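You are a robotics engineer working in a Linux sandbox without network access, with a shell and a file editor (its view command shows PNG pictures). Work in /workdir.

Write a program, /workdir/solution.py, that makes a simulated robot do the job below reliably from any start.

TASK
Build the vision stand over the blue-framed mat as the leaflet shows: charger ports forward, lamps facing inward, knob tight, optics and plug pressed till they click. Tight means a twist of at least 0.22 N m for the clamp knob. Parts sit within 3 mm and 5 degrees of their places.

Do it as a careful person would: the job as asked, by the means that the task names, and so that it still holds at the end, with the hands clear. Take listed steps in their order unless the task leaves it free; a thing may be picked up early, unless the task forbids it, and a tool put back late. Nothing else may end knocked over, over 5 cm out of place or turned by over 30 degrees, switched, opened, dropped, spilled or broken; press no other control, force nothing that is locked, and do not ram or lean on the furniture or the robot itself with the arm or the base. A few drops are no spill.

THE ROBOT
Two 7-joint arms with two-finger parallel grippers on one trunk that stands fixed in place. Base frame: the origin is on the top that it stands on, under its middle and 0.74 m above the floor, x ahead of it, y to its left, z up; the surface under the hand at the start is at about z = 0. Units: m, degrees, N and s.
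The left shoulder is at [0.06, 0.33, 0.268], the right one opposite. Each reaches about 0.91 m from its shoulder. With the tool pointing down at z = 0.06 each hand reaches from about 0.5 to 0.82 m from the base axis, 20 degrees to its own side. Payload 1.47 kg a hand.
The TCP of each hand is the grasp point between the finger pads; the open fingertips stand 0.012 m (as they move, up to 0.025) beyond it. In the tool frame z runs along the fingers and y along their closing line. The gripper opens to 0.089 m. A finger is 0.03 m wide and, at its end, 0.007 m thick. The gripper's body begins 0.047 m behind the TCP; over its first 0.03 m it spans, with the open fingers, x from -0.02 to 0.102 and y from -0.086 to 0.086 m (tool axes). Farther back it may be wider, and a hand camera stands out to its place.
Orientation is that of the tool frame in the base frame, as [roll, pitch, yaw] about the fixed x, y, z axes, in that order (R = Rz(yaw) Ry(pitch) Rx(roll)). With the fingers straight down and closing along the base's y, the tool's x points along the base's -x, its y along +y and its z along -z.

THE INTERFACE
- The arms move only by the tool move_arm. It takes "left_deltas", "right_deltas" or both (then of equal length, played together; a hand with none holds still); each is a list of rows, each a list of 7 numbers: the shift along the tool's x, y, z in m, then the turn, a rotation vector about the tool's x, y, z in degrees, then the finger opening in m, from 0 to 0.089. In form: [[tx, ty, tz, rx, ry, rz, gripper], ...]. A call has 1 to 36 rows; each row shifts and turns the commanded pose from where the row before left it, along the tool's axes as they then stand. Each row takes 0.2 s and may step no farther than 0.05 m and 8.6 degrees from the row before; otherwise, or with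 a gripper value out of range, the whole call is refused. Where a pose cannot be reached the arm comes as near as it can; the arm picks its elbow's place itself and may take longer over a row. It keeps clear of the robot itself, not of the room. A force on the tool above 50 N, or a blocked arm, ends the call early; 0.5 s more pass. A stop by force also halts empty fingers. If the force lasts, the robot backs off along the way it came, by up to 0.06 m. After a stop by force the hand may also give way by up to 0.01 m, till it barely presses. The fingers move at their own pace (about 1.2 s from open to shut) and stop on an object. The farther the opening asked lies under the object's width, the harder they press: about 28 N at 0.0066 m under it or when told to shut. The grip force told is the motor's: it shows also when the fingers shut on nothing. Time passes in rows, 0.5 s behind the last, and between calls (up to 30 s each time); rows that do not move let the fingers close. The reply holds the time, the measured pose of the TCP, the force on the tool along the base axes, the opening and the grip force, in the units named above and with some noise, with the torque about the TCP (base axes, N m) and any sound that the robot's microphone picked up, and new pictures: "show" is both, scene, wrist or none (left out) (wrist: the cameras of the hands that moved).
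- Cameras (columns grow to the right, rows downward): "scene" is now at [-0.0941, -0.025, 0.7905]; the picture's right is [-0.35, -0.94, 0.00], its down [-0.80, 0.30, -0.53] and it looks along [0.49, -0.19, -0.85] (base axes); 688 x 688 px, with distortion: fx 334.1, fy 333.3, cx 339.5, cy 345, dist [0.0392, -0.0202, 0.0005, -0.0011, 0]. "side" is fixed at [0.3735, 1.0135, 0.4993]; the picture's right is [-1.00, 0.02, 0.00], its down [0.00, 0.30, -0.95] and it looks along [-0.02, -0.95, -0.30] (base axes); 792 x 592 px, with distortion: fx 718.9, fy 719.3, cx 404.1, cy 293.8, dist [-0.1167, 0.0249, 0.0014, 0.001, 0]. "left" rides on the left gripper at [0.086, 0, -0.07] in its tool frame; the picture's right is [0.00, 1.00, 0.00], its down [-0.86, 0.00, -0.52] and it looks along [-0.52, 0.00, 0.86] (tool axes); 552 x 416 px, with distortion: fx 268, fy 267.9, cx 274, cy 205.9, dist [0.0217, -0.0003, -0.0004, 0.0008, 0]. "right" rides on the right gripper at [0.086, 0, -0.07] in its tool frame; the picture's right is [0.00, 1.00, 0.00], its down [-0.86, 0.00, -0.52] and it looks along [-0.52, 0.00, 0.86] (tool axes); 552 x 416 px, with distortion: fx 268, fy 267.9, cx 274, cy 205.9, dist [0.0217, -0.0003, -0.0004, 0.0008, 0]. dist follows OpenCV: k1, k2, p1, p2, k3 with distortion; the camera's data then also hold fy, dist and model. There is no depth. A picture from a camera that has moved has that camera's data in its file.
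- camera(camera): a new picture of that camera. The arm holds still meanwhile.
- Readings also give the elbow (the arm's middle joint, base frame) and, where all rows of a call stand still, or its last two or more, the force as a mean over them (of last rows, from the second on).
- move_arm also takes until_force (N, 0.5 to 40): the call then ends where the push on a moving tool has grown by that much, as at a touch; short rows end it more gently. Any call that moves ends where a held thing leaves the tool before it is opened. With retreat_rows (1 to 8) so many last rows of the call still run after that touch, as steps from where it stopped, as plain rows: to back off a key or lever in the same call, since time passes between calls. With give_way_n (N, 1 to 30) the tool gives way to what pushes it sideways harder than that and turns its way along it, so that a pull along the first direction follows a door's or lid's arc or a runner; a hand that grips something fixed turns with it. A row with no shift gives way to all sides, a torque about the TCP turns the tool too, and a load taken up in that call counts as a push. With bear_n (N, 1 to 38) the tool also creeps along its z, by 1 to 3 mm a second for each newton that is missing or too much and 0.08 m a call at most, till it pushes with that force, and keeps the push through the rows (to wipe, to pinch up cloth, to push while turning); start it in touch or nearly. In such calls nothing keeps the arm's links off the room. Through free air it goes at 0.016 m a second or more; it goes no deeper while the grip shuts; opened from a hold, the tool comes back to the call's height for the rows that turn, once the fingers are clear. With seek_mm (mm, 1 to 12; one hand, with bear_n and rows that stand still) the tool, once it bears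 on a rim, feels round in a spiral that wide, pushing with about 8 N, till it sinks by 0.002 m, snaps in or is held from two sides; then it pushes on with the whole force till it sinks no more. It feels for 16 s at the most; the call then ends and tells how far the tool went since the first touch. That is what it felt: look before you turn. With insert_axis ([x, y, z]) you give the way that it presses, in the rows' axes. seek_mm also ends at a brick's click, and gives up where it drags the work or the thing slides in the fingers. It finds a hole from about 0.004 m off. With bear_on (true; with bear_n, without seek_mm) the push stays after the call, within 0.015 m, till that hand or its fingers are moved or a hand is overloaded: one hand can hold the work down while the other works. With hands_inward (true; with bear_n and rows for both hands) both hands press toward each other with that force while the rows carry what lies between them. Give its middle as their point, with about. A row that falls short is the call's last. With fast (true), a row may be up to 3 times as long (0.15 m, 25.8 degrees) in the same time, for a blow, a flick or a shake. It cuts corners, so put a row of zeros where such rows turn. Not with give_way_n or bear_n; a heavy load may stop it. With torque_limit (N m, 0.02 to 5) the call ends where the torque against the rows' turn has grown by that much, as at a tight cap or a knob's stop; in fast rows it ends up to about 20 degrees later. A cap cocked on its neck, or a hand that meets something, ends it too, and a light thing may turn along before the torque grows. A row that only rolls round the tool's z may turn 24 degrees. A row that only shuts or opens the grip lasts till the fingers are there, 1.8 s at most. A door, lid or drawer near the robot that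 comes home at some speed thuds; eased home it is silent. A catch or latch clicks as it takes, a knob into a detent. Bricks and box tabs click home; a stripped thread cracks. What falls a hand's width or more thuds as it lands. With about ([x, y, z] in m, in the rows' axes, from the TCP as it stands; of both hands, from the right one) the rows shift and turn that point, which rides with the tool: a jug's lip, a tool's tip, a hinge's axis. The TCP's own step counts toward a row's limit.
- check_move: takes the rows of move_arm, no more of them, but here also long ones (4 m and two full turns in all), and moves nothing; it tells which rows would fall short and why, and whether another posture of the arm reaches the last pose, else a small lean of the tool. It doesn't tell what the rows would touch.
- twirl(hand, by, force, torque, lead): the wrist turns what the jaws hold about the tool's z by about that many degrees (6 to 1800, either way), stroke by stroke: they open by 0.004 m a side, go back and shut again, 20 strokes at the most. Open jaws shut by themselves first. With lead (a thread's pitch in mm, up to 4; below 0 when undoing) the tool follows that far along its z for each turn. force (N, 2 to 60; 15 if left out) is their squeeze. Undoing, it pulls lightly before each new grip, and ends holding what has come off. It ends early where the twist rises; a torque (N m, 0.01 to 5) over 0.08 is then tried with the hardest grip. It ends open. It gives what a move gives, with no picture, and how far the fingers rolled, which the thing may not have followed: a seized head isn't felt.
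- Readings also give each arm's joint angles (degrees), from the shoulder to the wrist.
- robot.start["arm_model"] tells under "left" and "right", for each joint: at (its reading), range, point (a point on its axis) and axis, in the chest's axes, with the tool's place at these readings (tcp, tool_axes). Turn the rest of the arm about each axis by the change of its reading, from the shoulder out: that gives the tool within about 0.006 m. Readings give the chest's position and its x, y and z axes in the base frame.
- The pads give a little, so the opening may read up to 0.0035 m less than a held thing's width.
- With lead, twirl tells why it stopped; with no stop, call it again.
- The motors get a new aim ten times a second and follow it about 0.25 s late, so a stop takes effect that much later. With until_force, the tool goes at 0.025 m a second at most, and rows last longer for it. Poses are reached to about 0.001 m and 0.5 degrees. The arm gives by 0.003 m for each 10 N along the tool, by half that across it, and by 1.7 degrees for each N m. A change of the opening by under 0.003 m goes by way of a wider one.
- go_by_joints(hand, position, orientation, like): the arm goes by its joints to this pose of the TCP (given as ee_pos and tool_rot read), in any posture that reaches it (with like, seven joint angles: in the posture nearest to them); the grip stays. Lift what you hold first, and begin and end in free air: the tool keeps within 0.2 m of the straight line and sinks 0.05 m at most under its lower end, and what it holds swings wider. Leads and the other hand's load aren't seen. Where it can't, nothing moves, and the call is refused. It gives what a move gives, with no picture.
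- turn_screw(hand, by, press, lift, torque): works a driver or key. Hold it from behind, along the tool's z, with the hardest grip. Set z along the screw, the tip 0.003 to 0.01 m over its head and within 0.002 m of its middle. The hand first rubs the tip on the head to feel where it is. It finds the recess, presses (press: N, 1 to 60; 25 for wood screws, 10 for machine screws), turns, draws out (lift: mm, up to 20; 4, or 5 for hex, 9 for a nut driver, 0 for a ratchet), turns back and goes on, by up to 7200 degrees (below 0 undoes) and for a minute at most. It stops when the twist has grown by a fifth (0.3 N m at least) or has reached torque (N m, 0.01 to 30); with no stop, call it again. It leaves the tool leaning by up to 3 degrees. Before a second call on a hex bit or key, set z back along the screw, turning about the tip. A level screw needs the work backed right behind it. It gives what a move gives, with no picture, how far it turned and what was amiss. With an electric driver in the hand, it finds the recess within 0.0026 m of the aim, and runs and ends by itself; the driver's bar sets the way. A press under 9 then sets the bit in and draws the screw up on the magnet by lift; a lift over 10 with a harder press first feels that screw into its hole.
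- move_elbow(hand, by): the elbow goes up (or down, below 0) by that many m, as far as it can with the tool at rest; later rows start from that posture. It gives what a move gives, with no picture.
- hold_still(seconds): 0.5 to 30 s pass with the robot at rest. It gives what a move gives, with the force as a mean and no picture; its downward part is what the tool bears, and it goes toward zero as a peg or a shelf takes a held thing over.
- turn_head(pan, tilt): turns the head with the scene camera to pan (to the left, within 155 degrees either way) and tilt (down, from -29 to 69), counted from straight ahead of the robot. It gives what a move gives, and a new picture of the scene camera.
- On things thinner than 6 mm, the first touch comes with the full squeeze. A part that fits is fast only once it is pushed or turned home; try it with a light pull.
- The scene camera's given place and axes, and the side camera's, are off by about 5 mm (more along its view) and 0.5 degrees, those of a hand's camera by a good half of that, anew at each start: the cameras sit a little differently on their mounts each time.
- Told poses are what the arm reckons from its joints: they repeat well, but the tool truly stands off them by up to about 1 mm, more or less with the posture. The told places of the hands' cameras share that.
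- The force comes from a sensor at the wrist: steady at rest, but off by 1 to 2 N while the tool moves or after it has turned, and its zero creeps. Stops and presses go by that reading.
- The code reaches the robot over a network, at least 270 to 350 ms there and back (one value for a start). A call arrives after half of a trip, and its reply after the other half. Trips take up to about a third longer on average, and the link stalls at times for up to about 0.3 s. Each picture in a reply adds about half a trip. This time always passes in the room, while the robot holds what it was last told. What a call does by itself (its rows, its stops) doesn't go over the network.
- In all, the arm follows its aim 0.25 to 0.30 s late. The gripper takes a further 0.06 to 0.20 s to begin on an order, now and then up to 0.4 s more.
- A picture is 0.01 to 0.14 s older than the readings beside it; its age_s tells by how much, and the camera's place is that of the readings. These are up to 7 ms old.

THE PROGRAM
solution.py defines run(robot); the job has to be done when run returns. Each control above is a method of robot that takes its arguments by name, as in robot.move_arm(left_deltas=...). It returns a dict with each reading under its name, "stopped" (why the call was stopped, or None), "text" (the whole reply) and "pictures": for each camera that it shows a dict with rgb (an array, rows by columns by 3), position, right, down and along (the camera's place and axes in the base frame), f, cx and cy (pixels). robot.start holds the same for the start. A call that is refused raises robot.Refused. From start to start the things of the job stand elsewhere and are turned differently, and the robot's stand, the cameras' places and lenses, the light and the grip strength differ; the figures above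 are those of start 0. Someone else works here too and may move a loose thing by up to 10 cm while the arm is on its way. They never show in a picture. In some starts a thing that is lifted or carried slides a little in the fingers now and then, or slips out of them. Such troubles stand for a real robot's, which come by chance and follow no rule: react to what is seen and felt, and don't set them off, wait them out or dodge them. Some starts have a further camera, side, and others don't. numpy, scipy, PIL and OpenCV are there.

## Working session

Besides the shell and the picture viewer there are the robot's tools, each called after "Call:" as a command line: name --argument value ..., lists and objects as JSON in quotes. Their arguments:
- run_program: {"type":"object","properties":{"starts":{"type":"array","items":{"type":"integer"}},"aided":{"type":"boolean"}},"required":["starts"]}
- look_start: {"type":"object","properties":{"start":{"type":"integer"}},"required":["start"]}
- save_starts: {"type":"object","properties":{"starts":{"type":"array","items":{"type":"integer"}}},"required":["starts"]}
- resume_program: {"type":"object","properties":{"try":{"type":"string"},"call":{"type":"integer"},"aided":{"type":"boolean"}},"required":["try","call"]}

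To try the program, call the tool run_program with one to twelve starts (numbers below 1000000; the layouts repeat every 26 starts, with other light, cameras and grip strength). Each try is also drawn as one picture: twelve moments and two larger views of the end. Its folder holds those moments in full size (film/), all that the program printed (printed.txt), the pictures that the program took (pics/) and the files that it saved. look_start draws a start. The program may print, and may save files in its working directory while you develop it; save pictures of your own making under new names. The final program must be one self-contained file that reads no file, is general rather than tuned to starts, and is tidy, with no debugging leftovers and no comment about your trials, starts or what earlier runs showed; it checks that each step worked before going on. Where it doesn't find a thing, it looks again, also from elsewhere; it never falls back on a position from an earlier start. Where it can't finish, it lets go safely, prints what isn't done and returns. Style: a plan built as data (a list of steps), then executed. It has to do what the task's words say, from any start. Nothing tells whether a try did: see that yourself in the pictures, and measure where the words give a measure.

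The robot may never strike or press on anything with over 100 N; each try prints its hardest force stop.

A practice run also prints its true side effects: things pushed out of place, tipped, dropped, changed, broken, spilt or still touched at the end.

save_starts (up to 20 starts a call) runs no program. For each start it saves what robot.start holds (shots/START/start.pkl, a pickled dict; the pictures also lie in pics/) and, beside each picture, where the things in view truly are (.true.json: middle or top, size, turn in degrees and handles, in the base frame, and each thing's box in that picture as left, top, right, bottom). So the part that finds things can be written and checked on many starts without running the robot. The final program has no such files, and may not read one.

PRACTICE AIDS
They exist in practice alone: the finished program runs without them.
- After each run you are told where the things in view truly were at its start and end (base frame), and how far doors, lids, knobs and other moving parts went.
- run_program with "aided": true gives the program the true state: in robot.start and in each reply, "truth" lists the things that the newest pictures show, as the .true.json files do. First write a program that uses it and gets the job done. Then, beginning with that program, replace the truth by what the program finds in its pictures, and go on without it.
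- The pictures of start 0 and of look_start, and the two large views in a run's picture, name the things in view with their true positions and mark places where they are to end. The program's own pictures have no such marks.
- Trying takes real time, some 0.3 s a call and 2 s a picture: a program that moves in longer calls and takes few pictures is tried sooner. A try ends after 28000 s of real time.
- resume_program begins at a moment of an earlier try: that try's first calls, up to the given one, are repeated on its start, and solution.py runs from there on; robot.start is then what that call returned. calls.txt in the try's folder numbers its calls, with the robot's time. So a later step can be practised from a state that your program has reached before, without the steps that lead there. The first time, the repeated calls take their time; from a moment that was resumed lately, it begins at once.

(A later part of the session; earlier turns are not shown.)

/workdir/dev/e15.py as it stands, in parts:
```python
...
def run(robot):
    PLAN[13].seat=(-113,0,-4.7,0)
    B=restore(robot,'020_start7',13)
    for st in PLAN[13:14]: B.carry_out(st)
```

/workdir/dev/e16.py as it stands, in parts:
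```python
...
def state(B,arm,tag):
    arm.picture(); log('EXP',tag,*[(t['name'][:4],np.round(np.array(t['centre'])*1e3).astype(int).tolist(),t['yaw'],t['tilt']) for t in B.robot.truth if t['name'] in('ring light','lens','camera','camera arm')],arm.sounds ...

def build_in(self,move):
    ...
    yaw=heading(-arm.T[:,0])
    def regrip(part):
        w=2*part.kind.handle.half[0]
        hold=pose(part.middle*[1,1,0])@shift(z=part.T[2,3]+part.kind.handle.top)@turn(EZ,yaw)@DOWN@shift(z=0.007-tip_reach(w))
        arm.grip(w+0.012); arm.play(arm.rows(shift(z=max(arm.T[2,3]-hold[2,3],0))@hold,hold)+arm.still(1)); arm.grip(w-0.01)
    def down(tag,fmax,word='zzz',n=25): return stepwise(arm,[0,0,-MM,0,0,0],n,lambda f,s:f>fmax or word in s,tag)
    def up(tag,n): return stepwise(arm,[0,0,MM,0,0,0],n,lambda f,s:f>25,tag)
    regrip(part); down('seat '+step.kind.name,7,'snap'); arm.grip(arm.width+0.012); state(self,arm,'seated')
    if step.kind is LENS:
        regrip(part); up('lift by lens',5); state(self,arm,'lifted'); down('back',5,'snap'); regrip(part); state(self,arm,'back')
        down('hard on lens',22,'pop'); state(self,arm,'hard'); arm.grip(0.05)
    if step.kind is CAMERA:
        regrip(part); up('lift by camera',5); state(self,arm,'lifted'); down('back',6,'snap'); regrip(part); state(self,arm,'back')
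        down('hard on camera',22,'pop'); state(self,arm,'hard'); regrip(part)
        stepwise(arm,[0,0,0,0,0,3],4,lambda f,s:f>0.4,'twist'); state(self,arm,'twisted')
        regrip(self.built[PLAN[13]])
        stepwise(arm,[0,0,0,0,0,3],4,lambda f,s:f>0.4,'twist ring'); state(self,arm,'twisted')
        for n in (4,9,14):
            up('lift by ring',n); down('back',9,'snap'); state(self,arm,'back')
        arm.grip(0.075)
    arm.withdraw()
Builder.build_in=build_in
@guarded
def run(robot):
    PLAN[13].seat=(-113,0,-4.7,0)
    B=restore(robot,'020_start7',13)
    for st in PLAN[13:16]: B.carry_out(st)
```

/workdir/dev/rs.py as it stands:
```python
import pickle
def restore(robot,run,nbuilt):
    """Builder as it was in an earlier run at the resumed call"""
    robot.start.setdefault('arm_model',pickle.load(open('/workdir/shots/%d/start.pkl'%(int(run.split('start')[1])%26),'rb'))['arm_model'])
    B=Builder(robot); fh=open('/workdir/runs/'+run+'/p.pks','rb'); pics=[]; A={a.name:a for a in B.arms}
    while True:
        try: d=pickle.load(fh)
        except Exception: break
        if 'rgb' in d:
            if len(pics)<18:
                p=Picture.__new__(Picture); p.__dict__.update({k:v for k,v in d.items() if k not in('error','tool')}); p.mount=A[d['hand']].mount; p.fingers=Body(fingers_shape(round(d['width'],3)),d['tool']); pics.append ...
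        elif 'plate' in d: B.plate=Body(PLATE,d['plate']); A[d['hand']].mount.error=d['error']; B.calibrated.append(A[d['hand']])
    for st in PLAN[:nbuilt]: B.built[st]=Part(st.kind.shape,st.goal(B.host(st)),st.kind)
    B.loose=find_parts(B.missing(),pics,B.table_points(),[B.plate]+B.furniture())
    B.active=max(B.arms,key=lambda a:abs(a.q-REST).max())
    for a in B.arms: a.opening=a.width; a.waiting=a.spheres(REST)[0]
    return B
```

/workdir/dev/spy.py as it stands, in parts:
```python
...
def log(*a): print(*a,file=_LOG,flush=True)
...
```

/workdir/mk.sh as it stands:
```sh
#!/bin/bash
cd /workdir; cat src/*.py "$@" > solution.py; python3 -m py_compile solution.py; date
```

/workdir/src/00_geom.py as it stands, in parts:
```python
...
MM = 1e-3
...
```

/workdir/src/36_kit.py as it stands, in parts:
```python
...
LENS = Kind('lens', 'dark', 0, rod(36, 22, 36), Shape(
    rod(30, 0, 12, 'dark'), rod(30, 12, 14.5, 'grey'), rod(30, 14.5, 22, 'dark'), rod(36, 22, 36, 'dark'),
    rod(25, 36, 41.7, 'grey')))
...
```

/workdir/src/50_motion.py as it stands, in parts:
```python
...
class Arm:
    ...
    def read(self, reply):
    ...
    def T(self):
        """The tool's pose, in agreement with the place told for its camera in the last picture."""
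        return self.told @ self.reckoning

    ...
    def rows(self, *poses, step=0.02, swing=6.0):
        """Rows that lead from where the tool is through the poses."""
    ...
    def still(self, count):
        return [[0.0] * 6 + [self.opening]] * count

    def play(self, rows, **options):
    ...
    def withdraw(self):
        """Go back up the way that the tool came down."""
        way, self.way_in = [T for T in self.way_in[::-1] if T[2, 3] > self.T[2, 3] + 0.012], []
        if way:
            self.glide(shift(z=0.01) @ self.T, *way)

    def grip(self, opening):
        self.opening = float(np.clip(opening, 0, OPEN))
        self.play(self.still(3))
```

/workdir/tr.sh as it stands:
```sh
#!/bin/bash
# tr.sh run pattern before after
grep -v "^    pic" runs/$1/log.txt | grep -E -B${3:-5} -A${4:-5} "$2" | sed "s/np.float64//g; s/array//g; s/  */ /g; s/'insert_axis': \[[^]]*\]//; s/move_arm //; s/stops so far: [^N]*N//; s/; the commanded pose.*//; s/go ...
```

```bash
cd /workdir && grep -v "^    pic" runs/024_start7/log.txt | grep -B10 -A26 "EXP hard on camera" | sed 's/  */ /g; s/move_arm l//' | cut -c1-130
```

```text
 #163  3r t 1654.5 p [284. -56.6 234.6] F [-0.5 0.3 0.2] M [-0.06 -0.05 0. ] w 42.8 21.7 
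 #164  1r {'show': 'wrist'} t 1655.5 p [283.9 -56.6 234.6] F [-0.4 0.4 0.2] M [-0.07 -0.04 0. ] w 42.8 21.6 
EXP back ('came', [334, -56, 155], -89.0, 1) ('ring', [284, -57, 154], 52.0, 1) ('lens', [284, -57, 167], -152.0, 1) ('came', [283
 #165  3r t 1657.1 p [283.9 -56.6 234.6] F [-0.4 0.2 0.1] M [-0.05 -0.05 0. ] w 42.8 21.5 
 #166  3r t 1658.6 p [283.9 -56.7 234.5] F [-0.8 0.4 2.4] M [-0.05 -0.03 0.01] w 42.8 21.5 
 #167  3r t 1660.0 p [283.8 -56.4 234.5] F [-1.5 0.1 4. ] M [-0.06 -0.03 0.01] w 42.8 21.1 
 #168  3r t 1661.4 p [283.7 -56.8 234.4] F [-1.7 1.5 5.5] M [-0.06 -0.02 0.03] w 42.8 20.5 
 #169  3r t 1662.9 p [283.7 -56.9 234.3] F [-2.2 1. 7.1] M [0.01 0. 0.04] w 42.8 21.6 
 #170  3r t 1664.3 p [283.7 -56.9 234.3] F [-2.5 1.2 7.2] M [-0.01 -0.04 0.05] w 42.8 21.3 
 #171  3r t 1665.7 p [283.6 -57.3 234.1] F [-2.9 1.8 9. ] M [-0.01 -0.05 0.04] w 42.8 21.2 heard: pop
EXP hard on camera 0.1:2.3/0.02 0.1:3.9/0.02 0.2:5.4/0.04 0.3:7.0/0.09 0.3:7.1/0.06 0.5:8.9/0.06pop
 #172  1r {'show': 'wrist'} t 1666.8 p [283.7 -57.4 234.1] F [-3. 1.4 8.8] M [ 0.02 -0.05 0.04] w 42.8 21.6 
EXP hard ('came', [334, -56, 155], -89.0, 1) ('ring', [284, -57, 154], 52.0, 1) ('lens', [283, -57, 167], -153.0, 1) ('came', [283
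 #173  3r t 1669.2 p [283.8 -57.2 234.3] F [-0.5 0.2 -0.2] M [-0.04 -0.08 -0.01] w 56.4 0.0 
 #174  3r t 1670.6 p [283.4 -56. 229.4] F [-0.1 0.3 0.2] M [-0.06 -0.03 0. ] w 56.4 0.0 
 #175  3r t 1672.4 p [283.4 -56.2 229.8] F [-0.4 -0.1 0.9] M [-0.11 0.02 -0.02] w 43.2 22.1 
 #176  3r t 1673.9 p [283.4 -56.2 229.8] F [-0.4 -0.2 1. ] M [-0.08 0.02 -0.01] w 43.2 22.4 
 #177  3r t 1675.3 p [283.1 -56. 229.9] F [-0.5 0.1 0.3] M [-0.07 0.04 -0.03] w 43.2 22.5 
 #178  3r t 1676.7 p [283.1 -55.8 229.9] F [-1.4 -1.1 1.9] M [-0.28 0.05 -0.05] w 43.2 21.8 
 #179  3r t 1678.2 p [283. -55.8 230. ] F [-0.7 -0.6 0.4] M [-0.19 0.03 -0.03] w 43.2 21.7 
 #180  3r t 1679.6 p [282.9 -55.9 229.9] F [-0.8 0.3 0.2] M [-0.13 -0.04 -0.03] w 43.2 21.5 
EXP twist 3.2:0.02/0.8 6.1:0.04/1.6 8.8:0.02/0.8 12.0:0.02/1.0
 #181  1r {'show': 'wrist'} t 1680.6 p [282.9 -55.9 229.9] F [-0.8 0.3 0.2] M [-0.11 -0.06 -0.02] w 43.2 22.0 
EXP twisted ('came', [334, -56, 155], -89.0, 1) ('ring', [284, -56, 154], 64.0, 1) ('lens', [283, -56, 167], -141.0, 1) ('came', [
 #182  3r t 1683.0 p [283.9 -55.9 229.4] F [-0.4 0. 0. ] M [-0.01 -0.07 -0.01] w 69.7 0.1 
 #183  6r t 1685.1 p [282.9 -54. 182. ] F [-0.2 0.3 -0.2] M [-0.06 -0.04 -0.01] w 69.7 0.0 
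 #184  3r t 1686.9 p [282.5 -54.5 182.8] F [-1.6 -1.9 1.3] M [-0.14 -0.06 -0.06] w 58.1 22.7 heard: snap
 #185  3r t 1688.3 p [282.5 -54.3 182.8] F [-1.9 -1.4 1.5] M [-0.15 -0.04 -0.08] w 58.1 21.7 
 #186  3r t 1689.8 p [282.4 -54.3 182.8] F [-1.4 -1.7 0.2] M [-0.08 -0.04 -0.02] w 58.1 22.2 
 #187  3r t 1691.2 p [282.5 -54.6 182.9] F [-3. -0.3 1.3] M [-0.06 -0.01 -0.09] w 58.1 22.2 
 #188  3r t 1692.7 p [282.3 -54.3 182.8] F [-2.3 -1.5 2.2] M [-0.09 -0.06 -0.08] w 58.1 22.0 
 #189  3r t 1694.1 p [282.3 -54.7 182.7] F [-2.1 -1.1 2.6] M [-0.1 0. -0.09] w 58.1 22.0 
EXP twist ring 3.0:-0.06/1.4 5.8:0.01/1.6 9.0:0.00/0.8 12.0:0.01/1.2
 #190  1r {'show': 'wrist'} t 1695.1 p [282.3 -54.5 182.7] F [-2.4 -1.1 2.6] M [-0.09 -0.04 -0.09] w 58.1 22.1 
EXP twisted ('came', [334, -55, 155], -89.0, 1) ('ring', [284, -55, 155], 75.0, 1) ('lens', [284, -55, 167], -129.0, 1) ('came', [
 #191  3r t 1696.7 p [282.3 -54.5 182.7] F [-2.3 -1. 2.6] M [-0.07 -0.01 -0.08] w 58.1 22.5 
 #192  3r t 1698.2 p [282.5 -54.7 182.8] F [-3. -0.3 1.5] M [-0.09 0. -0.07] w 58.1 22.3 
```

```bash
cd /workdir && python3 - <<'EOF'
s=open('dev/e16.py').read()
a=s.index("    if step.kind is LENS:"); b=s.index("    arm.withdraw()\nBuilder")
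s=s[:a]+'''    regrip(part); T0=arm.T.copy()
    for a in (180,0,135,315,90,270,45,225):
        d=np.array([np.cos(np.radians(a)),np.sin(np.radians(a)),0]); out=[]
        for i in range(14):
            r=arm.play([[*(T0[:3,:3].T@d*MM).tolist(),0,0,0,arm.opening]]+arm.still(2))
            out.append('%.1f,%.1f:%.1f,%.1f,%.1f%s'%(*(arm.T-T0)[:2,3]*1e3,*-arm.force,r.get('heard') or ''))
            if -arm.force@d>7: break
        log('EXP side',a,*out[-7:],arm.sounds)
    arm.play(arm.rows(T0)); regrip(part); down('hard',30); state(self,arm,'hard')
    arm.grip(0.075)
'''+s[b:]
s=s.replace("PLAN[13:16]","PLAN[13:14]")
open('dev/e17.py','w').write(s)
EOF
./mk.sh dev/spy.py dev/rs.py dev/e17.py
```

```text
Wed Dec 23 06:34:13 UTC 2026
```

Call:
resume_program --try "020_start7" --call 424 --aided true

```text
start 7: the program ran to its end; ended at 1550 s after 128 calls; force stops 0; side effects: none; picture: runs/025_start7/film.png
truly, at the start (base frame, m): corner peg middle [0.06, -0.067, 0.015], turned -3.0 degrees; corner peg middle [0.443, 0.043, 0.015], turned 111.0 degrees; corner peg middle [0.415, 0.224, 0.015], turned 163.0 degrees; corner peg middle [0.369, 0.064, 0.015], turned -122.0 degrees; side lamp middle [0.463, -0.044, 0.014], turned 42.0 degrees; side lamp middle [0.355, 0.194, 0.032], turned -150.0 degrees; part nest middle [0.042, -0.211, 0.008], turned -117.0 degrees; demo charger middle [0.142, 0.002, 0.015], turned -14.0 degrees; column middle [0.49, -0.296, 0.085], turned -75.0 degrees; camera arm middle [0.377, -0.223, 0.01], turned -86.0 degrees; clamp collar middle [0.439, 0.158, 0.005], turned -23.0 degrees; clamp knob middle [0.084, 0.138, 0.011], turned -176.0 degrees; ring light middle [0.195, -0.389, 0.014], turned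 166.0 degrees; lens middle [0.344, -0.305, 0.021], turned 179.0 degrees; camera middle [0.196, -0.245, 0.019], turned -84.0 degrees; radio plug middle [0.295, 0.161, 0.023], turned 130.0 degrees
truly, at the end (base frame, m): corner peg middle [0.223, 0.007, 0.019], turned -70.0 degrees; corner peg middle [0.223, -0.117, 0.019], turned 121.0 degrees; corner peg middle [0.347, 0.007, 0.019], turned -5.0 degrees; corner peg middle [0.347, -0.117, 0.019], turned 143.0 degrees; side lamp middle [0.285, -0.148, 0.036], turned 91.0 degrees; side lamp middle [0.285, 0.038, 0.036], turned -90.0 degrees; part nest middle [0.285, -0.055, 0.024], turned 90.0 degrees; demo charger middle [0.285, -0.055, 0.039], turned -90.0 degrees; column middle [0.397, -0.055, 0.101], turned -90.0 degrees; camera arm middle [0.334, -0.055, 0.155], turned -90.0 degrees; clamp collar middle [0.397, -0.056, 0.17], turned 5.0 degrees; clamp knob middle [0.397, -0.055, 0.186], turned -104.0 degrees; ring light middle [0.284, -0.056, 0.155], turned 49.0 degrees; lens middle [0.344, -0.305, 0.021], turned 179.0 degrees; camera middle [0.196, -0.245, 0.019], turned -84.0 degrees; radio plug middle [0.295, 0.161, 0.023], turned 130.0 degrees
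214 197 cpu 18 MB 323 06:38:00
```

```bash
cd /workdir && grep -h "EXP" runs/025*/log.txt | cut -c1-520
```

```text
EXP tap ring light 0.0 0.0 15.2 []
EXP tap ring light -0.5 0.7 10.3 []
EXP goal [284.69 -53.75 155.42]
EXP placed ('came', [334, -55, 155], -90.0, 1) ('ring', [284, -55, 156], 52.0, 1) ('lens', [344, -305, 21], 179.0, 0) ('came', [196, -245, 19], -84.0, 0) []
EXP seat ring light 0.3:2.0/0.03 1.1:2.9/0.04snap
EXP seated ('came', [334, -55, 155], -90.0, 1) ('ring', [284, -55, 155], 52.0, 1) ('lens', [344, -305, 21], 179.0, 0) ('came', [196, -245, 19], -84.0, 0) ['snap']
EXP side 180 -0.2,0.1:-2.7,0.1,0.3 -0.8,-0.2:-4.8,-0.6,0.4pop -0.9,-0.0:-5.2,0.3,0.3 -1.2,-0.2:-8.0,-0.4,0.2 ['snap', 'pop']
EXP side 0 -1.1,0.1:-2.6,1.0,-1.1 -0.8,0.4:-0.3,0.5,-2.2 -0.2,0.2:1.5,-0.1,-1.3snap 0.5,0.1:2.3,-0.4,-1.3 1.0,0.0:3.8,-0.5,-2.6 1.2,-0.3:6.0,-0.9,-3.5 1.5,0.1:9.0,0.3,-4.7 ['snap', 'pop', 'snap']
EXP side 135 0.7,1.8:3.0,1.7,-2.8 0.7,2.2:3.2,3.7,-3.8 0.4,2.5:0.2,4.0,-1.4 -0.1,2.9:-1.5,4.4,-0.8 -0.3,3.2:-1.6,4.7,-0.9 -0.5,3.9:-4.1,4.8,-0.3 -0.4,4.2:-3.8,6.9,-1.3 ['snap', 'pop', 'snap']
EXP side 315 -0.2,3.4:0.1,1.1,-0.1 0.4,3.1:2.2,0.5,-1.0 1.0,2.5:3.7,0.4,-2.6 1.4,1.6:5.0,-0.7,-3.0 1.4,1.6:5.9,-0.3,-3.4 1.7,1.1:7.7,-1.7,-3.3 2.0,0.5:9.4,-2.1,-4.3 ['snap', 'pop', 'snap']
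EXP side 90 2.1,2.5:9.5,1.5,-5.0 2.2,3.0:9.5,2.3,-5.4 2.1,3.5:10.9,3.8,-7.3 1.9,3.6:10.0,3.9,-5.9 1.8,5.0:10.6,6.0,-6.6 1.7,5.5:11.0,6.4,-6.8 1.5,6.1:11.6,7.8,-7.5 ['snap', 'pop', 'snap']
EXP side 270 1.7,1.5:9.6,-2.0,-4.0 2.0,0.8:9.3,-2.6,-3.8 1.9,-0.3:8.6,-4.8,-2.6 1.9,-0.8:9.4,-5.0,-4.2 1.9,-1.3:8.5,-5.3,-2.8 2.2,-2.2:9.1,-6.3,-3.9 1.9,-3.2:8.0,-7.5,-2.0 ['snap', 'pop', 'snap']
EXP side 45 2.0,-3.0:10.0,-4.2,-5.1 2.3,-3.0:12.2,-3.8,-6.2 2.4,-2.7:13.1,-2.0,-6.9 ['snap', 'pop', 'snap']
EXP side 225 1.7,-3.5:7.9,-4.8,-3.9 1.6,-3.9:6.4,-5.7,-1.7 1.7,-4.8:5.8,-7.1,-1.0 1.4,-5.2:3.6,-7.8,-0.0 1.2,-5.0:3.8,-7.8,0.1 0.8,-5.5:0.7,-9.4,0.1 0.7,-6.4:-0.1,-10.1,0.3 ['snap', 'pop', 'snap']
EXP hard 0.3:1.3/0.09 0.3:4.0/0.08 0.2:5.9/0.10 0.4:7.4/0.09 0.9:9.3/0.10 1.1:11.2/0.09 1.9:12.5/0.12 1.9:12.6/0.15 2.6:13.6/0.14 3.3:14.2/0.17 4.3:14.7/0.20 4.8:14.9/0.20 5.2:16.6/0.15 5.2:18.2/0.21 5.3:19.7/0.20 5.4:21.7/0.22 5.4:23.8/0.22 5.6:26.0/0.28 5.7:28.2/0.31 5.8:30.4/0.36
EXP hard ('came', [334, -54, 155], -90.0, 1) ('ring', [284, -55, 154], 49.0, 1) ('lens', [344, -305, 21], 179.0, 0) ('came', [196, -245, 19], -84.0, 0) ['snap', 'pop', 'snap']
```

```bash
cd /workdir && cat dev/seeks.py; python3 dev/seeks.py 020 | cut -c1-200
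```

```text
import re,sys,glob
for f in sorted(glob.glob(f'runs/{sys.argv[1]}_start*/log.txt')):
    L=open(f).read().split('\n'); out=[]
    for i,l in enumerate(L):
        if l.startswith('STEP'): k=re.match(r'STEP (\D+)',l)[1].split()[-1]
        if 'seek_mm' in l:
            m=re.search(r'first touch: \[([^]]*)\]',l); w=[round(float(v)*1e3,1) for v in m[1].split(',')] if m else None
            a,b=[re.findall(r'-?[\d.]+',L[j]) for j in (i-1,i+1)]
            why=re.search(r'hand\): ([^;(]{0,22})',l); F=re.search(r'limit at (\d+)',l)
            out.append(f"{k} {float(a[2]):.0f}>{float(b[2]):.0f} {w}"+(' '+F[1]+'N' if F else '' if why and 'sank' in why[1] else ' '+(why[1] if why else '-')))
    print(f.split('/')[1],' | '.join(out))
020_start1 peg 10>4 [-0.1, -0.4, -6.6] | peg 9>-1 [-0.3, -0.1, -10.3] | peg 10>-1 [-0.6, -0.5, -10.8] | peg 10>-1 [-0.2, 0.6, -10.6] | charger 7>-1 [-0.5, -0.5, -7.5] | lamp 10>-1 [-1.6, -0.2, -0.3] -
020_start14 peg 10>6 [-1.1, -1.8, -3.7] | peg 10>-1 [-0.3, 0.8, -10.5] | charger 7>0 [-1.5, 1.2, 0.0] - | lamp 8>-3 [-1.0, -2.2, 0.0] | column 40>1 [-0.6, 0.3, -39.1] | arm 18>1 [-3.1, -0.4, -16.9] | 
020_start17 peg 11>-1 [-0.8, 0.4, -0.1] | peg 10>-1 [-0.6, 0.5, -10.9] | peg 10>-1 [-0.8, 0.4, -10.4] | peg 10>-2 [-1.7, 1.1, -12.0] | lamp 11>-1 [-3.5, -1.5, -12.1] | lamp 9>-2 [-0.6, 1.5, -11.1] | c
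020_start2 peg 9>-3 [0.8, -0.9, -12.0] 53N | peg 10>-1 [0.4, -0.1, -10.5] | peg 11>-0 [0.3, 1.3, -11.2] | lamp 9>-2 [-0.8, -0.3, -11.0] | pin 13>-1 [-1.6, -0.3, -14.4] | light 13>-2 [-1.5, 0.4, -14.6]
020_start4 peg 11>1 [-2.7, 1.4, -0.2] - | peg 11>-1 [-0.6, 2.9, -11.8] | peg 11>-0 [-0.5, 1.4, -11.3] | nest 4>-1 [-0.9, -0.2, -4.1]
020_start5 peg 10>-2 [-0.1, -2.2, -12.0] | peg 10>-2 [-1.2, -2.7, -12.1]
020_start7 peg 10>-1 [-0.2, 0.5, -10.5] | nest 3>-1 [0.0, 1.3, -4.4] | charger 7>-1 [-0.7, 0.5, -7.2] | light 14>6 [-1.3, -0.9, -6.9] | camera 4>-1 [-1.7, -0.8, -4.2] - | plug 7>1 [0.6, -0.9, -4.5]
020_start9 peg 10>2 [-2.0, -0.4, 0.0] - | peg 10>-1 [0.9, -0.6, -0.3] | peg 10>-1 [-0.3, 0.1, -0.8] 50N | charger 7>0 [-0.7, 1.1, 0.1] - | lamp 9>-4 [-1.7, -0.6, -0.2] - | lamp 8>-4 [-0.4, 2.3, -11.4]
```

```bash
cd /workdir && for s in 1 2 4 5 7 9 14 17; do echo "== $s"; cat runs/020_start$s/printed.txt | cut -c1-150; done; W=200 ./tr.sh 020_start2 "^TROUBLE" 8 6
```

```text
== 1
While fitting the black peg: the left arm was stopped: stopped in row 9 (left hand): the held thing left the tool; the commanded pose is now the measu
While fitting the black peg: the left arm was stopped: stopped (left hand): the force on the tool passed its limit at 50 N (the readings are from afte
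While fitting the charger: the left arm was stopped: stopped in row 7 (left hand): the held thing left the tool; the commanded pose is now the measure
While fitting the camera arm: the left arm was stopped: stopped (left hand): the held thing left the tool; the commanded pose is now the measured one.
The vision stand is built.
2453 1929 cpu 305 MB 667 05:45:27
== 2
While fitting the yellow peg: the right arm has no clear way.
While fitting the camera arm: the camera arm is not where it was.
While fitting the camera: the right arm cannot reach that far.
Stopping: the right arm cannot reach that far.
Not done: camera, radio plug.
2039 1354 cpu 297 MB 675 05:38:45
== 4
While fitting the charger: the right arm was stopped: stopped in row 3 (right hand): the held thing left the tool; the commanded pose is now the measu
While fitting the charger: the right arm was stopped: stopped in row 7 (right hand): the held thing left the tool; the commanded pose is now the measu
== 5
== 7
The vision stand is built.
1912 1299 cpu 252 MB 559 05:36:26
== 9
While fitting the side lamp: the right arm cannot reach that far.
While fitting the side lamp: the right arm cannot reach that far.
While fitting the side lamp: the right arm cannot reach that far.
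The vision stand is built.
2200 1504 cpu 291 MB 613 05:41:25
== 14
The vision stand is built.
2229 1192 cpu 307 MB 713 05:41:52
== 17
While fitting the black peg: the black peg is not to be found.
While fitting the column: the right arm was stopped: stopped (right hand): the held thing left the tool; the commanded pose is now the measured one.
The vision stand is built.
2228 1230 cpu 286 MB 681 05:41:42
 #119 l 1r PIC t 357.2 p [147.5 104.3 226.3] F [ 0.7 0.6 -0.3] w 88.9 0.1 
study yellow peg 4 [(0.52), (0.53)] [0. 2.19] 90 [146.05 22.26 7.8 ] ('TRUE', [0.147, 0.022, 0.008], 172.0, 90, [-0.003, 0.019])
STEP yellow peg 13.8 right 0 Grasp 60 225 [-2.5 0. 0. ] Seat 0.007 90 0
 #120 J l t 368.9 p [322.6 429.9 295.3] F [0.8 0.4 0.4] w 88.9 0.2 dq1 q[-35 -40 10 140 7 80 71] 
 #121 J l t 371.7 p [-76.5 622.6 348.8] F [ 0.7 0.4 -0.2] w 88.9 0.1 dq4 q[-111 -30 -3 125 -1 85 2] 
 #122 J r t 374.0 p [ 222.3 -618.2 324.3] F [-0.3 0.4 0.4] w 88.9 0.1 dq2 q[-70 -36 4 135 9 74 38] 
 #123 J r t 376.7 p [ 396.9 -391.8 295.9] F [-0.4 0.4 0.4] w 88.9 0.1 dq0 q[-31 -41 12 144 20 63 73] 
 #124 J r t 380.2 p [143.1 5.6 230.5] F [0. 0.4 0.4] w 88.9 0.0 dq0 q[ 48 -52 28 164 42 40 144] 
TROUBLE the right arm has no clear way
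STEP yellow peg 13.7 right 0 Grasp 60 135 [-2.5 0. 0. ] Seat 0.007 90 0
 #125 J r t 386.9 p [143.2 5.6 230.5] F [0. 0.6 0.3] w 88.9 0.1 dq0 q[ 48 -52 28 164 42 40 144] 
 #126 J r t 396.4 p [ 551.7 -172.6 381.1] F [0.2 0.4 0.1] w 88.9 0.0 dq6 q[ -40 -6 65 101 -22 70 -110] 
 #127 J r t 398.5 p [354.9 -10.2 221.5] F [0.9 0.1 0.2] w 88.9 0.0 dq3 q[ -52 28 109 125 -31 66 -131] 
 #128 J r t 400.4 p [144.1 6. 331.3] F [1.4 0.4 0.2] w 88.9 0.2 dq2 q[ -60 61 149 149 -40 62 -153] 
 #129 J r t 401.9 p [143.9 6.1 231.1] F [1.1 0.5 0.5] w 88.9 0.2 dq4 q[ -63 60 138 162 -53 47 -148] 
--
seated [-0.14 -0.12 0.83 0.09 -0.09 -0.14] 0.76 True [ 447.03 -303.24 100.04] ('TRUE', [0.448, -0.305, 0.101], 0.0, 0, [0.016, 0.185]) 
STEP camera arm 1.6 right 0 Grasp 0 0 [0. 0. 4.] Seat 0.0 0 0
 #392 J r t 1213.7 p [ 466.5 -479.7 126.2] F [-0.1 0.1 0. ] w 43.6 0.1 dq5 q[-17 1 -3 134 0 45 160] 
 #393 r 1r PIC t 1215.8 p [ 466.5 -479.4 126.5] F [0.1 0.1 0.3] w 53.7 0.0 
recheck camera arm [0. 0.15] 0.32 [ 442.15 -478.02 9.98] ('TRUE', [0.444, -0.48, 0.01], -90.0, 0, [0.0, 0.019])
 #394 r 7r t 1218.8 p [ 466.5 -479.3 66. ] F [0. 0. 0.1] w 53.7 0.1 
 #395 r 1r PIC t 1220.1 p [ 466.6 -479.4 66.5] F [ 0. -0.1 0.2] w 53.7 0.1 
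recheck camera arm [0. 0.03] 0.06 [ 444.06 -478.11 10.05] ('TRUE', [0.386, -0.484, 0.01], -92.0, 0, [0.0, 0.019])
TROUBLE the camera arm is not where it was
 #396 r 6r t 1222.9 p [ 466.9 -479.6 127.2] F [0. 0. 0.] w 53.7 0.0 
 #397 J r t 1225.5 p [ 385.5 -535.3 215. ] F [-0.6 0.2 0.2] w 53.7 0.1 dq0 q[-14 -16 -17 135 -6 61 108] 
 #398 r 3r t 1227.8 p [ 385.8 -535.2 214.9] F [-0.4 0.2 0.3] w 88.4 0.1 
 #399 r 1r PIC t 1229.1 p [ 385.8 -535.2 214.9] F [-0.7 0.2 0.2] w 88.4 0.0 
 #400 J r t 1232.5 p [ 499.8 -535.3 214.6] F [-1. 0.4 0.2] w 88.4 0.0 dq2 q[ 22 4 -48 116 3 60 18] 
 #401 r 1r PIC t 1233.9 p [ 499.6 -535.3 214.5] F [-1. 0.2 0. ] w 88.4 0.0 
--
short [0. 0.2]
 #522 r 3r t 1701.6 p [ 109.7 -429.7 46.6] F [ 0.1 -0.1 0.7] w 44.0 23.7 
width 0.0
 #523 r 3r {'until_force': 15} t 1703.4 p [ 109.3 -429.8 60.5] F [-0.1 0.4 -1.5] w 44.0 23.4 
 #524 r 7r t 1706.0 p [ 108.8 -428.2 146. ] F [-0.1 0.1 -1.2] w 44.0 23.8 
 #525 J r t 1708.3 p [ 109.3 -428.2 246.4] F [ 0. 0. -1.3] w 44.0 23.7 dq1 q[ 24 69 -126 145 20 127 -45] 
 #526 J r REFUSED [ 42.73 8.39 -65.72 141.61 -15.09 114.78 -64.97] it found no way there; nothing moved
 #526 r 18r t 1711.0 p [ 105.8 -422. 245.4] F [-0.1 0. -1.1] w 44.0 23.5 right hand out of reach: row 2 (row 2: the arm would meet the robot's body; short by 0.004 m and 4.0 degrees) 
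TROUBLE the right arm cannot reach that far
 #527 r 3r {'until_force': 15} t 1712.4 p [ 105.8 -422. 245.4] F [ 0. 0. -1.] w 44.0 23.5 right hand out of reach: row 1 (row 1: the arm would meet the robot's body; short by 0.005 m and 0.0 degrees) 
 #528 r 36r {'until_force': 3} t 1716.8 p [ 105. -422.2 168.7] F [-0.1 -0.1 -1. ] w 44.0 23.4 right hand out of reach: row 16 (row 16: the arm would meet the robot's body; short by 0.003 m and 0.0 deg
 #529 J r REFUSED [ 24.89 64.38 -124.1 141.56 13.9 128.64 -47.51] it found no way there; nothing moved
 #529 r 4r t 1720.2 p [ 106.2 -424.1 248.3] F [ 0. 0.1 -1.1] w 44.0 23.1 right hand out of reach: row 4 (row 4: the arm would meet the robot's body; short by 0.02 m and 0.0 degrees) 
 #530 J r t 1723.3 p [ 25.3 -533.9 195. ] F [-0.1 0. -1.1] w 44.0 23.4 dq0 q[-45 20 -61 124 8 114 -24] 
 #531 J r t 1726.3 p [ -76.3 -622.6 448.4] F [ 0. 0.2 -1.6] w 44.0 22.9 dq4 q[-111 -25 -3 104 -1 101 2] 
```

```bash
cd /workdir && W=230 ./tr.sh 020_start2 "^STEP camera [0-9]" 0 9;  W=250 ./tr.sh 020_start9 "^TROUBLE" 7 2 | grep -v "^recheck"; W=200 ./tr.sh 020_start17 "^TROUBLE the black" 60 40 | grep -v "^ #"; tail -3 runs/020_start4/log.txt runs/020_start5/log.txt | cut -c1-200
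```

```text
STEP camera 7.9 right 0 Grasp -45 315 [-10. 0. 0.] Seat 0 0 0
 #516 J r t 1686.4 p [ 211.5 -557. 196.9] F [ 0.3 -0.1 0.2] w 49.5 0.0 dq2 q[ 7 23 -67 116 8 108 -8] 
 #517 J r t 1688.7 p [ 107.7 -428.3 145.8] F [ 0.3 -0.1 0.4] w 49.5 0.1 dq3 q[ 24 73 -110 155 36 117 -45] 
 #518 r 1r PIC t 1691.1 p [ 107.9 -428.3 145.8] F [0.3 0. 0.4] w 57.6 0.0 
recheck camera [0. 0.] 0.71 [ 109.45 -421.14 18.38] ('TRUE', [0.11, -0.42, 0.019], 88.0, 0, [0.0, 0.037])
 #519 r 6r t 1694.2 p [ 109.5 -427.3 85.5] F [ 0.1 -0.1 0.6] w 57.6 0.1 
 #520 r 1r PIC t 1695.6 p [ 109.5 -427.5 85.7] F [ 0. -0.2 0.3] w 57.6 0.0 
recheck camera [0. 0.] 0.73 [ 109.71 -420.57 18.14] ('TRUE', [0.11, -0.42, 0.019], 88.0, 0, [0.0, 0.037])
 #521 r 10r {'until_force': 5} t 1699.3 p [ 109.7 -429.8 46.4] F [0.2 0.1 0. ] w 57.6 0.0 
short [0. 0.2]
 #302 J r t 910.8 p [279.5 194.6 243.5] F [ 0. 0. -0.5] w 88.7 0.0 dq1 q[ 58 23 12 84 -6 78 -20] 
 #303 r 1r PIC t 913.7 p [278.1 195.6 243.7] F [ 0. 0.3 -0.5] w 29.5 0.1 
 #304 r 15r t 918.4 p [229.9 221.8 104.9] F [ 0.1 0.3 -0.5] w 29.5 0.1 
 #305 r 1r PIC t 919.6 p [229.9 221.7 104.8] F [ 0.2 0.2 -0.4] w 29.5 0.1 
 #306 r 13r {'until_force': 5} t 922.1 p [227.6 223.8 98.8] F [-0.1 -0.1 0. ] w 29.5 0.1 right hand out of reach: row 2 (row 2: the arm would meet the other arm; short by 0.003 m and 0.0 degrees) 
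TROUBLE the right arm cannot reach that far
 #307 r 14r t 926.0 p [279.4 195.3 243.7] F [0.1 0.2 0.1] w 29.5 0.1 
STEP side lamp 12.7 right 0 Grasp -45 0 [ 0. 0. 10.] Spare None 66 0
 #308 J r t 938.5 p [279.2 201.9 243. ] F [-0.8 -0.6 -0.2] w 29.5 0.0 dq4 q[ 67 44 7 50 -10 106 161] 
 #309 r 1r PIC t 939.7 p [279.3 201.9 242.9] F [-0.9 -0.6 0.1] w 29.5 0.0 
 #310 r 13r t 945.4 p [245.8 220.3 142.9] F [-0.9 -0.8 0.4] w 29.5 0.1 right hand out of reach: row 12 (row 12: the arm would meet the other arm; short by 0.011 m and 0.0 degrees) 
TROUBLE the right arm cannot reach that far
 #311 r 10r t 948.5 p [279.8 201.7 242.2] F [-0.9 -0.8 0. ] w 29.5 0.0 
STEP side lamp 18.3 right 0 Grasp 60 180 [ 0. 0. 10.] Spare None 66 0
 #312 J r t 982.5 p [279.7 198.1 244.6] F [-0.3 0.2 0.1] w 29.5 0.1 dq2 q[ 59 25 12 80 -6 81 -19] 
 #313 r 1r PIC t 983.8 p [279.8 198.1 244.5] F [-0.3 0.2 0. ] w 29.5 0.1 
 #314 r 15r t 988.5 p [231.3 223.7 104.6] F [-0.3 0.2 -0.3] w 29.5 0.1 
 #315 r 1r PIC t 989.7 p [231.5 223.6 104.9] F [-0.1 0.1 -0.3] w 29.5 0.0 
 #316 r 13r {'until_force': 5} t 991.9 p [228.2 225.6 95.7] F [-0.1 0.1 0. ] w 29.5 0.1 right hand out of reach: row 3 (row 3: the arm would meet the other arm; short by 0.005 m and 0.0 degrees) 
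TROUBLE the right arm cannot reach that far
 #317 r 15r t 996.0 p [279.9 196.1 244.3] F [0.2 0.3 0. ] w 29.5 0.0 
STEP side lamp 15.6 left -1 Grasp 60 180 [ 0. 0. 10.] Spare None 65 0
found 18 [('column', (0.73), ([ 433., -394., 85.]), 0), ('purple pin', (0.72), ([285., 168., 19.]), 0), ('clamp collar', (0.7), ([533., 229., 5.]), 0), ('clamp knob', (0.69), ([476., 160., 11.]), 0), 
study black peg 4 [(0.32), (0.33)] [ 0. 12.66] 90 [319.92 21.98 7.89] ('TRUE', [0.32, 0.023, 0.008], -170.0, 90, [-0.003, 0.019])
found 4 [('black peg', (0.32), ([320., 22., 8.]), 90)]
study black peg 4 [(0.29), (0.28)] [0. 2.15] 90 [320.05 22.53 7.96] ('TRUE', [0.32, 0.023, 0.008], -170.0, 90, [-0.003, 0.019])
found 11 [('camera', (0.69), ([ 285., -263., 19.]), 0)]
TROUBLE the black peg is not to be found
found 4 [('black peg', (0.34), ([319., 23., 8.]), 90)]
study black peg 4 [(0.36), (0.38)] [0. 2.68] 91 [319.22 22.72 7.42] ('TRUE', [0.32, 0.023, 0.008], -170.0, 90, [-0.003, 0.019])
STEP black peg 21.3 right 0 Pinch 0 270.247422458047 [5. 0. 4.] Spare None 91 90
recheck black peg [0. 0.64] 0.44 [319.34 23.15 7.42] ('TRUE', [0.32, 0.023, 0.008], -170.0, 90, [-0.003, 0.019])
recheck black peg [0. 4.24] 0.25 [318.97 22.26 7.4 ] ('TRUE', [0.32, 0.023, 0.008], -170.0, 90, [-0.003, 0.019])
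short [0. 0.11]
width -2.5tail: option used in invalid context -- 3
```

```bash
cd /workdir && cat src/40_picture.py; for s in 4 5; do tail -n 2 runs/020_start$s/log.txt | cut -c1-200; done
```

```text
# ---------------------------------------------------------------- pictures

HUES = {'red': (-12, 7), 'orange': (13, 28), 'brass': (31, 47), 'yellow': (39, 58),
        'green': (105, 145), 'blue': (210, 245), 'purple': (260, 290)}
COLOURS = [*HUES, 'dark', 'white', 'grey', 'line', 'black', 'thing']
GAMMA, WHITE = 2.2, 65000


def ramp(value, zero, one):
    return np.clip((value - zero) / (one - zero), 0, 1)


def camera_pose(data):
    axes = np.array([data['right'], data['down'], data['along']]).T
    return pose(data['position'], Rotation.from_matrix(axes).as_matrix())


@dataclass(eq=False)
class Mount:
    """How far a camera truly sits from its told place, in its own axes."""
    error: np.ndarray = field(default_factory=pose)


class Picture:
    """An undistorted picture, with its camera and the pieces of the robot that may block it."""

    def __init__(self, data, mount, spheres=np.zeros((0, 4)), fingers=None):
        self.K = np.array([[data['f'], 0, data['cx']], [0, data.get('fy', data['f']), data['cy']], [0, 0, 1]])
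        self.size = data['rgb'].shape[1::-1]
        lookup = cv2.initUndistortRectifyMap(self.K, np.array(data.get('dist', [0] * 5), float), None,
                                             self.K, self.size, cv2.CV_32FC1)
        self.rgb = cv2.remap(np.asarray(data['rgb'], np.uint8), *lookup, cv2.INTER_CUBIC,
                             borderMode=cv2.BORDER_REPLICATE)
        self.told = camera_pose(data)
        self.mount, self.spheres, self.fingers = mount, spheres, fingers

    @property
    def T(self):
        return self.told @ self.mount.error

    @property
    def eye(self):
        return self.T[:3, 3]

    def project(self, points, T=np.eye(4)):
        """Pixels of points that are given in the frame T."""
        seen = apply(inverse(self.T) @ T, points) @ self.K.T
        return seen[..., :2] / np.maximum(seen[..., 2:], 1e-6)

    def rays(self, pixels):
        return unit(np.insert(pixels, 2, 1.0, -1) @ np.linalg.inv(self.K).T) @ self.T[:3, :3].T

    def within(self, pixels, border=3):
        return np.all((pixels > border) & (pixels < np.array(self.size) - 1 - border), -1)

    def pixel_size(self, point):
        return np.linalg.norm(point - self.eye) / self.K[0, 0]

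    @staticmethod
    def sample(image, pixels):
        """The image's values at an array (rows, columns, 2) of pixels."""
        return cv2.remap(image, np.clip(pixels, -9, 9999).astype(np.float32), None, cv2.INTER_LINEAR)

    @cached_property
    def open_view(self):
        """1 where no piece of the robot is in the way, else 0."""
        cell = 4
        pixels = np.stack(np.meshgrid(*(np.arange(0, n, cell) + 1.5 for n in self.size)), -1)
        rays = self.rays(pixels.reshape(-1, 2))
        way, radius = self.spheres[:, :3] - self.eye, self.spheres[:, 3] + 2 * MM
        ahead = rays @ way.T
        blocked = np.any((ahead > 0) & (np.sum(way ** 2, 1) - ahead ** 2 < radius ** 2), 1)
        if self.fingers:
            blocked |= self.fingers.hides(self.eye + 0.2 * rays, self.eye, 1.5 * MM)
        clear = (~blocked).reshape(pixels.shape[:2]).astype(np.uint8)
        return cv2.resize(clear, None, fx=cell, fy=cell, interpolation=cv2.INTER_NEAREST)

    def shows(self, points, bodies=(), masked=True):
        """Which of the points lie in the picture, hidden neither by the robot nor by the bodies.

        Unless masked, points that lie in front of the fingers count as well.
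        """
        pixels = self.project(points)
        seen = self.within(pixels)
        columns, rows = pixels[seen].astype(int).T
        seen[seen] = self.open_view[rows, columns] > 0 if masked else ~self.fingers.hides(points[seen], self.eye, MM)
        for body in bodies:
            if seen.any():
                seen[seen] = ~body.hides(points[seen], self.eye, -0.7 * MM)
        return seen

    def smooth(self):
        return cv2.GaussianBlur(self.rgb.astype(np.float32), (0, 0), 0.7)

    @cached_property
    def light(self):
        """The picture in linear light, in which a blurred edge keeps its place."""
        return cv2.GaussianBlur(WHITE * (self.rgb / np.float32(255)) ** GAMMA, (0, 0), 0.6).astype(np.uint16)

    @cached_property
    def colours(self):
        """For each of COLOURS, how well each pixel matches it, from 0 to 255."""
        rgb = self.smooth()
        value = rgb.max(2)
        plain = (np.ptp(rgb, axis=2) < 0.2 * value) & (value > 50) & (value < 240) & (self.open_view > 0)
        sample = rgb[plain][::7] if plain.sum() > 500 else np.full((1, 3), 150.0)
        rgb = (rgb / np.median(sample / sample.mean(1, keepdims=True), 0)).astype(np.float32)
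        value = rgb.max(2)
        hue = cv2.cvtColor(rgb, cv2.COLOR_RGB2HSV)[..., 0]
        vivid = ramp(np.ptp(rgb, axis=2) / (value + 20), 0.18, 0.34)
        maps = [vivid * ramp(abs(wrap(hue - (a + b) / 2)) - (b - a) / 2, 4, 0) for a, b in HUES.values()]
        usual = cv2.medianBlur(np.where(plain, value, np.median(sample)).clip(1, 255).astype(np.uint8), 101)

        def around(operation, reach):
            window = 2 * int(reach * self.K[0, 0] * max(-self.T[2, 2], 0.6) / max(self.eye[2], 0.1)) + 1
            return cv2.morphologyEx(value, operation, np.ones((window, window), np.uint8)) + 1

        dark = ramp(value / np.minimum(usual, around(cv2.MORPH_CLOSE, 0.04)), 0.68, 0.5)
        white = ramp(value / np.maximum(usual, around(cv2.MORPH_OPEN, 0.04)), 1.08, 1.22)
        line = ramp(value / around(cv2.MORPH_CLOSE, 0.008), 0.85, 0.7)
        black = dark * ramp(value / around(cv2.MORPH_CLOSE, 0.015), 0.75, 0.55)
        maps += [(1 - vivid) * share for share in (dark, white, 1 - 0.8 * dark, line, black)]
        return np.array([np.uint8(255 * share) for share in maps + [np.maximum(vivid, black)]])

    @cached_property
    def grain(self):
        """Which way the edges run near each pixel, as a complex number at twice their angle."""
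        rgb = self.smooth()
        dx, dy = (cv2.Sobel(rgb, cv2.CV_32F, *order) / 4 for order in ((1, 0), (0, 1)))
        squares = np.sum((dy - 1j * dx) ** 2, 2) / (rgb.max(2) + 25) ** 2
        return ndimage.gaussian_filter(squares, 0.9) / (ndimage.gaussian_filter(abs(squares), 0.9) + 0.006)

    def edges_along(self, pixels, normals, reach):
        """Search along each normal in half pixels: how far off the edge at each step is, and its contrast."""
        steps = np.arange(-reach - 1.5, reach + 1.51, 0.5)
        line = pixels[:, None] + steps[:, None] * normals[:, None]
        left, middle, right = (self.sample(self.light, line + k * (normals @ [[0, 1], [-1, 0]])[:, None]) / WHITE
                               for k in (-1, 0, 1))
        profile = (left + middle + right) / 3
        slope = np.linalg.norm(profile[:, 4:] - profile[:, :-4], axis=2)
        before, here, after = slope[:, :-2], slope[:, 1:-1], slope[:, 2:]
        aligned = ramp(np.linalg.norm(right - left, axis=2)[:, 3:-3] / (here + 1e-6), 0.8, 0.4)
        shown = profile ** (1 / GAMMA)
        contrast = np.linalg.norm(shown[:, 5:-1] - shown[:, 1:-5], axis=2) / (shown[:, 3:-3].max(2) + 0.1)
        bend = np.minimum(before - 2 * here + after, -1e-9)
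        return (steps[3:-3] + np.clip(0.25 * (before - after) / bend, -0.25, 0.25),
                contrast * aligned * (here >= before) * (here > after))


# ---------------------------------------------------------------- fitting shapes to edges

class Match:
    """A body's edge points, paired with the nearest edges in one picture."""

    def __init__(self, body, picture, reach, others=(), masked=True):
        points, tangents, bounding, colours = body.shape.edges(apply(inverse(body.T), picture.eye))
        pixels = picture.project(points, body.T)
        along = picture.project(points + MM * tangents, body.T) - pixels
        seen = picture.shows(apply(body.T, points), others, masked)
        self.picture, self.points, self.bounding, self.colours = picture, points[seen], bounding[seen], colours[seen]
        self.pixels, self.normals = pixels[seen], unit(along[seen]) @ [[0, -1], [1, 0]]
        self.length = np.minimum(np.linalg.norm(along[seen], axis=1) * body.shape.spacing / MM, 4) / 4
        self.length *= np.where(self.bounding, 1, 0.5)
        offsets = contrasts = np.zeros((0, 1))
        if seen.any():
            offsets, contrasts = picture.edges_along(self.pixels, self.normals, reach)
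        best = np.arange(len(offsets)), np.argmax(np.sqrt(contrasts) * np.exp(-0.7 * (offsets / reach) ** 2), 1)
        self.offset, self.contrast = offsets[best], contrasts[best]
        self.weights = self.length * ramp(self.contrast, 0.05, 0.35)
        self.strengths = self.length[:, None] * ramp(contrasts, 0.04, 0.4)

    def travel(self, T):
        """By how many pixels each point moves along its normal if the body goes to T."""
        return np.sum((self.picture.project(self.points, T) - self.pixels) * self.normals, 1)

    def misses(self, T):
        """By how many pixels each point misses its edge if the body stands at T."""
        return self.travel(T) - self.offset


def slopes(function, x):
    first = function(x)
    return first, np.array([(function(x + 1e-5 * way) - first) / 1e-5 for way in np.eye(len(x))]).T


def solve(misses, weights, start, spread, tolerance):
    """Robust least squares, with each unknown drawn toward zero within its spread."""
    x, spread = np.array(start, float), np.array(spread, float)
    first, J = slopes(misses, x)
    change = np.zeros(len(x))
    for _ in range(8):
        w = weights / (1 + ((first + J @ change) / tolerance) ** 2) ** 2
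        change = -np.linalg.solve(J.T * w @ J + np.diag(spread ** -2), J.T * w @ first + x / spread ** 2)
    return x + change


def sweep(travel, strengths, spread):
    """The small step, of many that are tried, that lays the points on the strongest edges."""
    _, J = slopes(travel, np.zeros(len(spread)))
    random, best = np.random.default_rng(0), np.zeros((1, len(spread)))
    for scale, blur in ((1, 3), (0.4, 2), (0.15, 1.5)):
        table = ndimage.gaussian_filter1d(np.pad(strengths, ((0, 0), (9, 9))), blur)
        steps = np.r_[best, random.choice(best, 300) + scale * spread * random.normal(size=(300, len(spread)))]
        columns = np.clip(2 * J @ steps.T + table.shape[1] / 2, 0, table.shape[1] - 1).astype(int)
        scores = np.take_along_axis(table, columns, 1).sum(0) * (1 - 0.02 * np.sum((steps / spread) ** 2, 1))
        best = steps[np.argsort(-scores, kind='stable')[:6]]
    return best[0]


def fit(body, pictures, spread, others=(), reaches=(3, 2, 2), search=0, axes=np.eye(3), masked=True):
    """The pose at which the body's edges meet those in the pictures, after a search that many pixels wide.

    The spread tells how far it may go: mm along, then degrees about, each of the axes.
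    """
    spread = np.r_[np.array(spread[:3]) * MM, np.radians(spread[3:])] + 1e-9
    pivot = pose(body.middle, axes)

    def moved(x):
        return pivot @ nudge(x) @ inverse(pivot) @ body.T

    x = np.zeros(6)
    if search:
        matches = [Match(body, picture, search, others, masked) for picture in pictures]
        x = sweep(lambda x: np.concatenate([m.travel(moved(x)) for m in matches]),
                  np.vstack([m.strengths.reshape(-1, 4 * search + 1) for m in matches]), spread)
    for reach in reaches:
        matches = [Match(Body(body.shape, moved(x)), picture, reach, others, masked) for picture in pictures]
        x = solve(lambda x: np.concatenate([m.misses(moved(x)) for m in matches]),
                  np.concatenate([m.weights for m in matches]), x, spread, 0.6 * reach)
    return moved(x)


def edge_support(body, pictures, others=(), masked=True):
    """The share of the body's outline along which the pictures show an edge; each of its colours has a say."""
    pieces = []
    for picture in pictures:
        match, near = Match(body, picture, 3, others, masked), max(1, 0.8 * MM / picture.pixel_size(body.middle))
        pieces.append((match.length * match.bounding, match.colours,
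                       ramp(abs(match.offset), near + 1, near) * ramp(match.contrast, 0.04, 0.16)))
    length, colours, found = map(np.concatenate, zip(*pieces))
    groups = length * (colours == np.unique(colours)[:, None])
    say = groups.sum(1) ** 0.7
    shares = (groups @ found + 1) / (groups.sum(1) + 2)
    return np.exp((say @ np.log(shares) - 1) / (say.sum() + 0.3))


host [0. 0. 0. 0. 0. 0.] 0.04
  #307 move_arm r 5r  t 893.9 p [ 335.6 -199.3   76.8] F [ 0.1 -0.3 -1.5] M [-0.05  0.01  0.01] w 50.0 26.4 
  #400 move_arm l 16r  t 1172.7 p [ 223.6 -155.7  263.9] F [ 0.1 -0.2 -0.1] M [0.03 0.02 0.  ] w 54.0 24.8 
  #401 go_by_joints l  t 1178.2 p [333.9  39.6 267.6] F [ 0.3  0.2 -0.6] M [-0.03  0.05 -0.01] w 54.0 25.2  dq2 q[ 46 -15   0 126   0  69 136]
```

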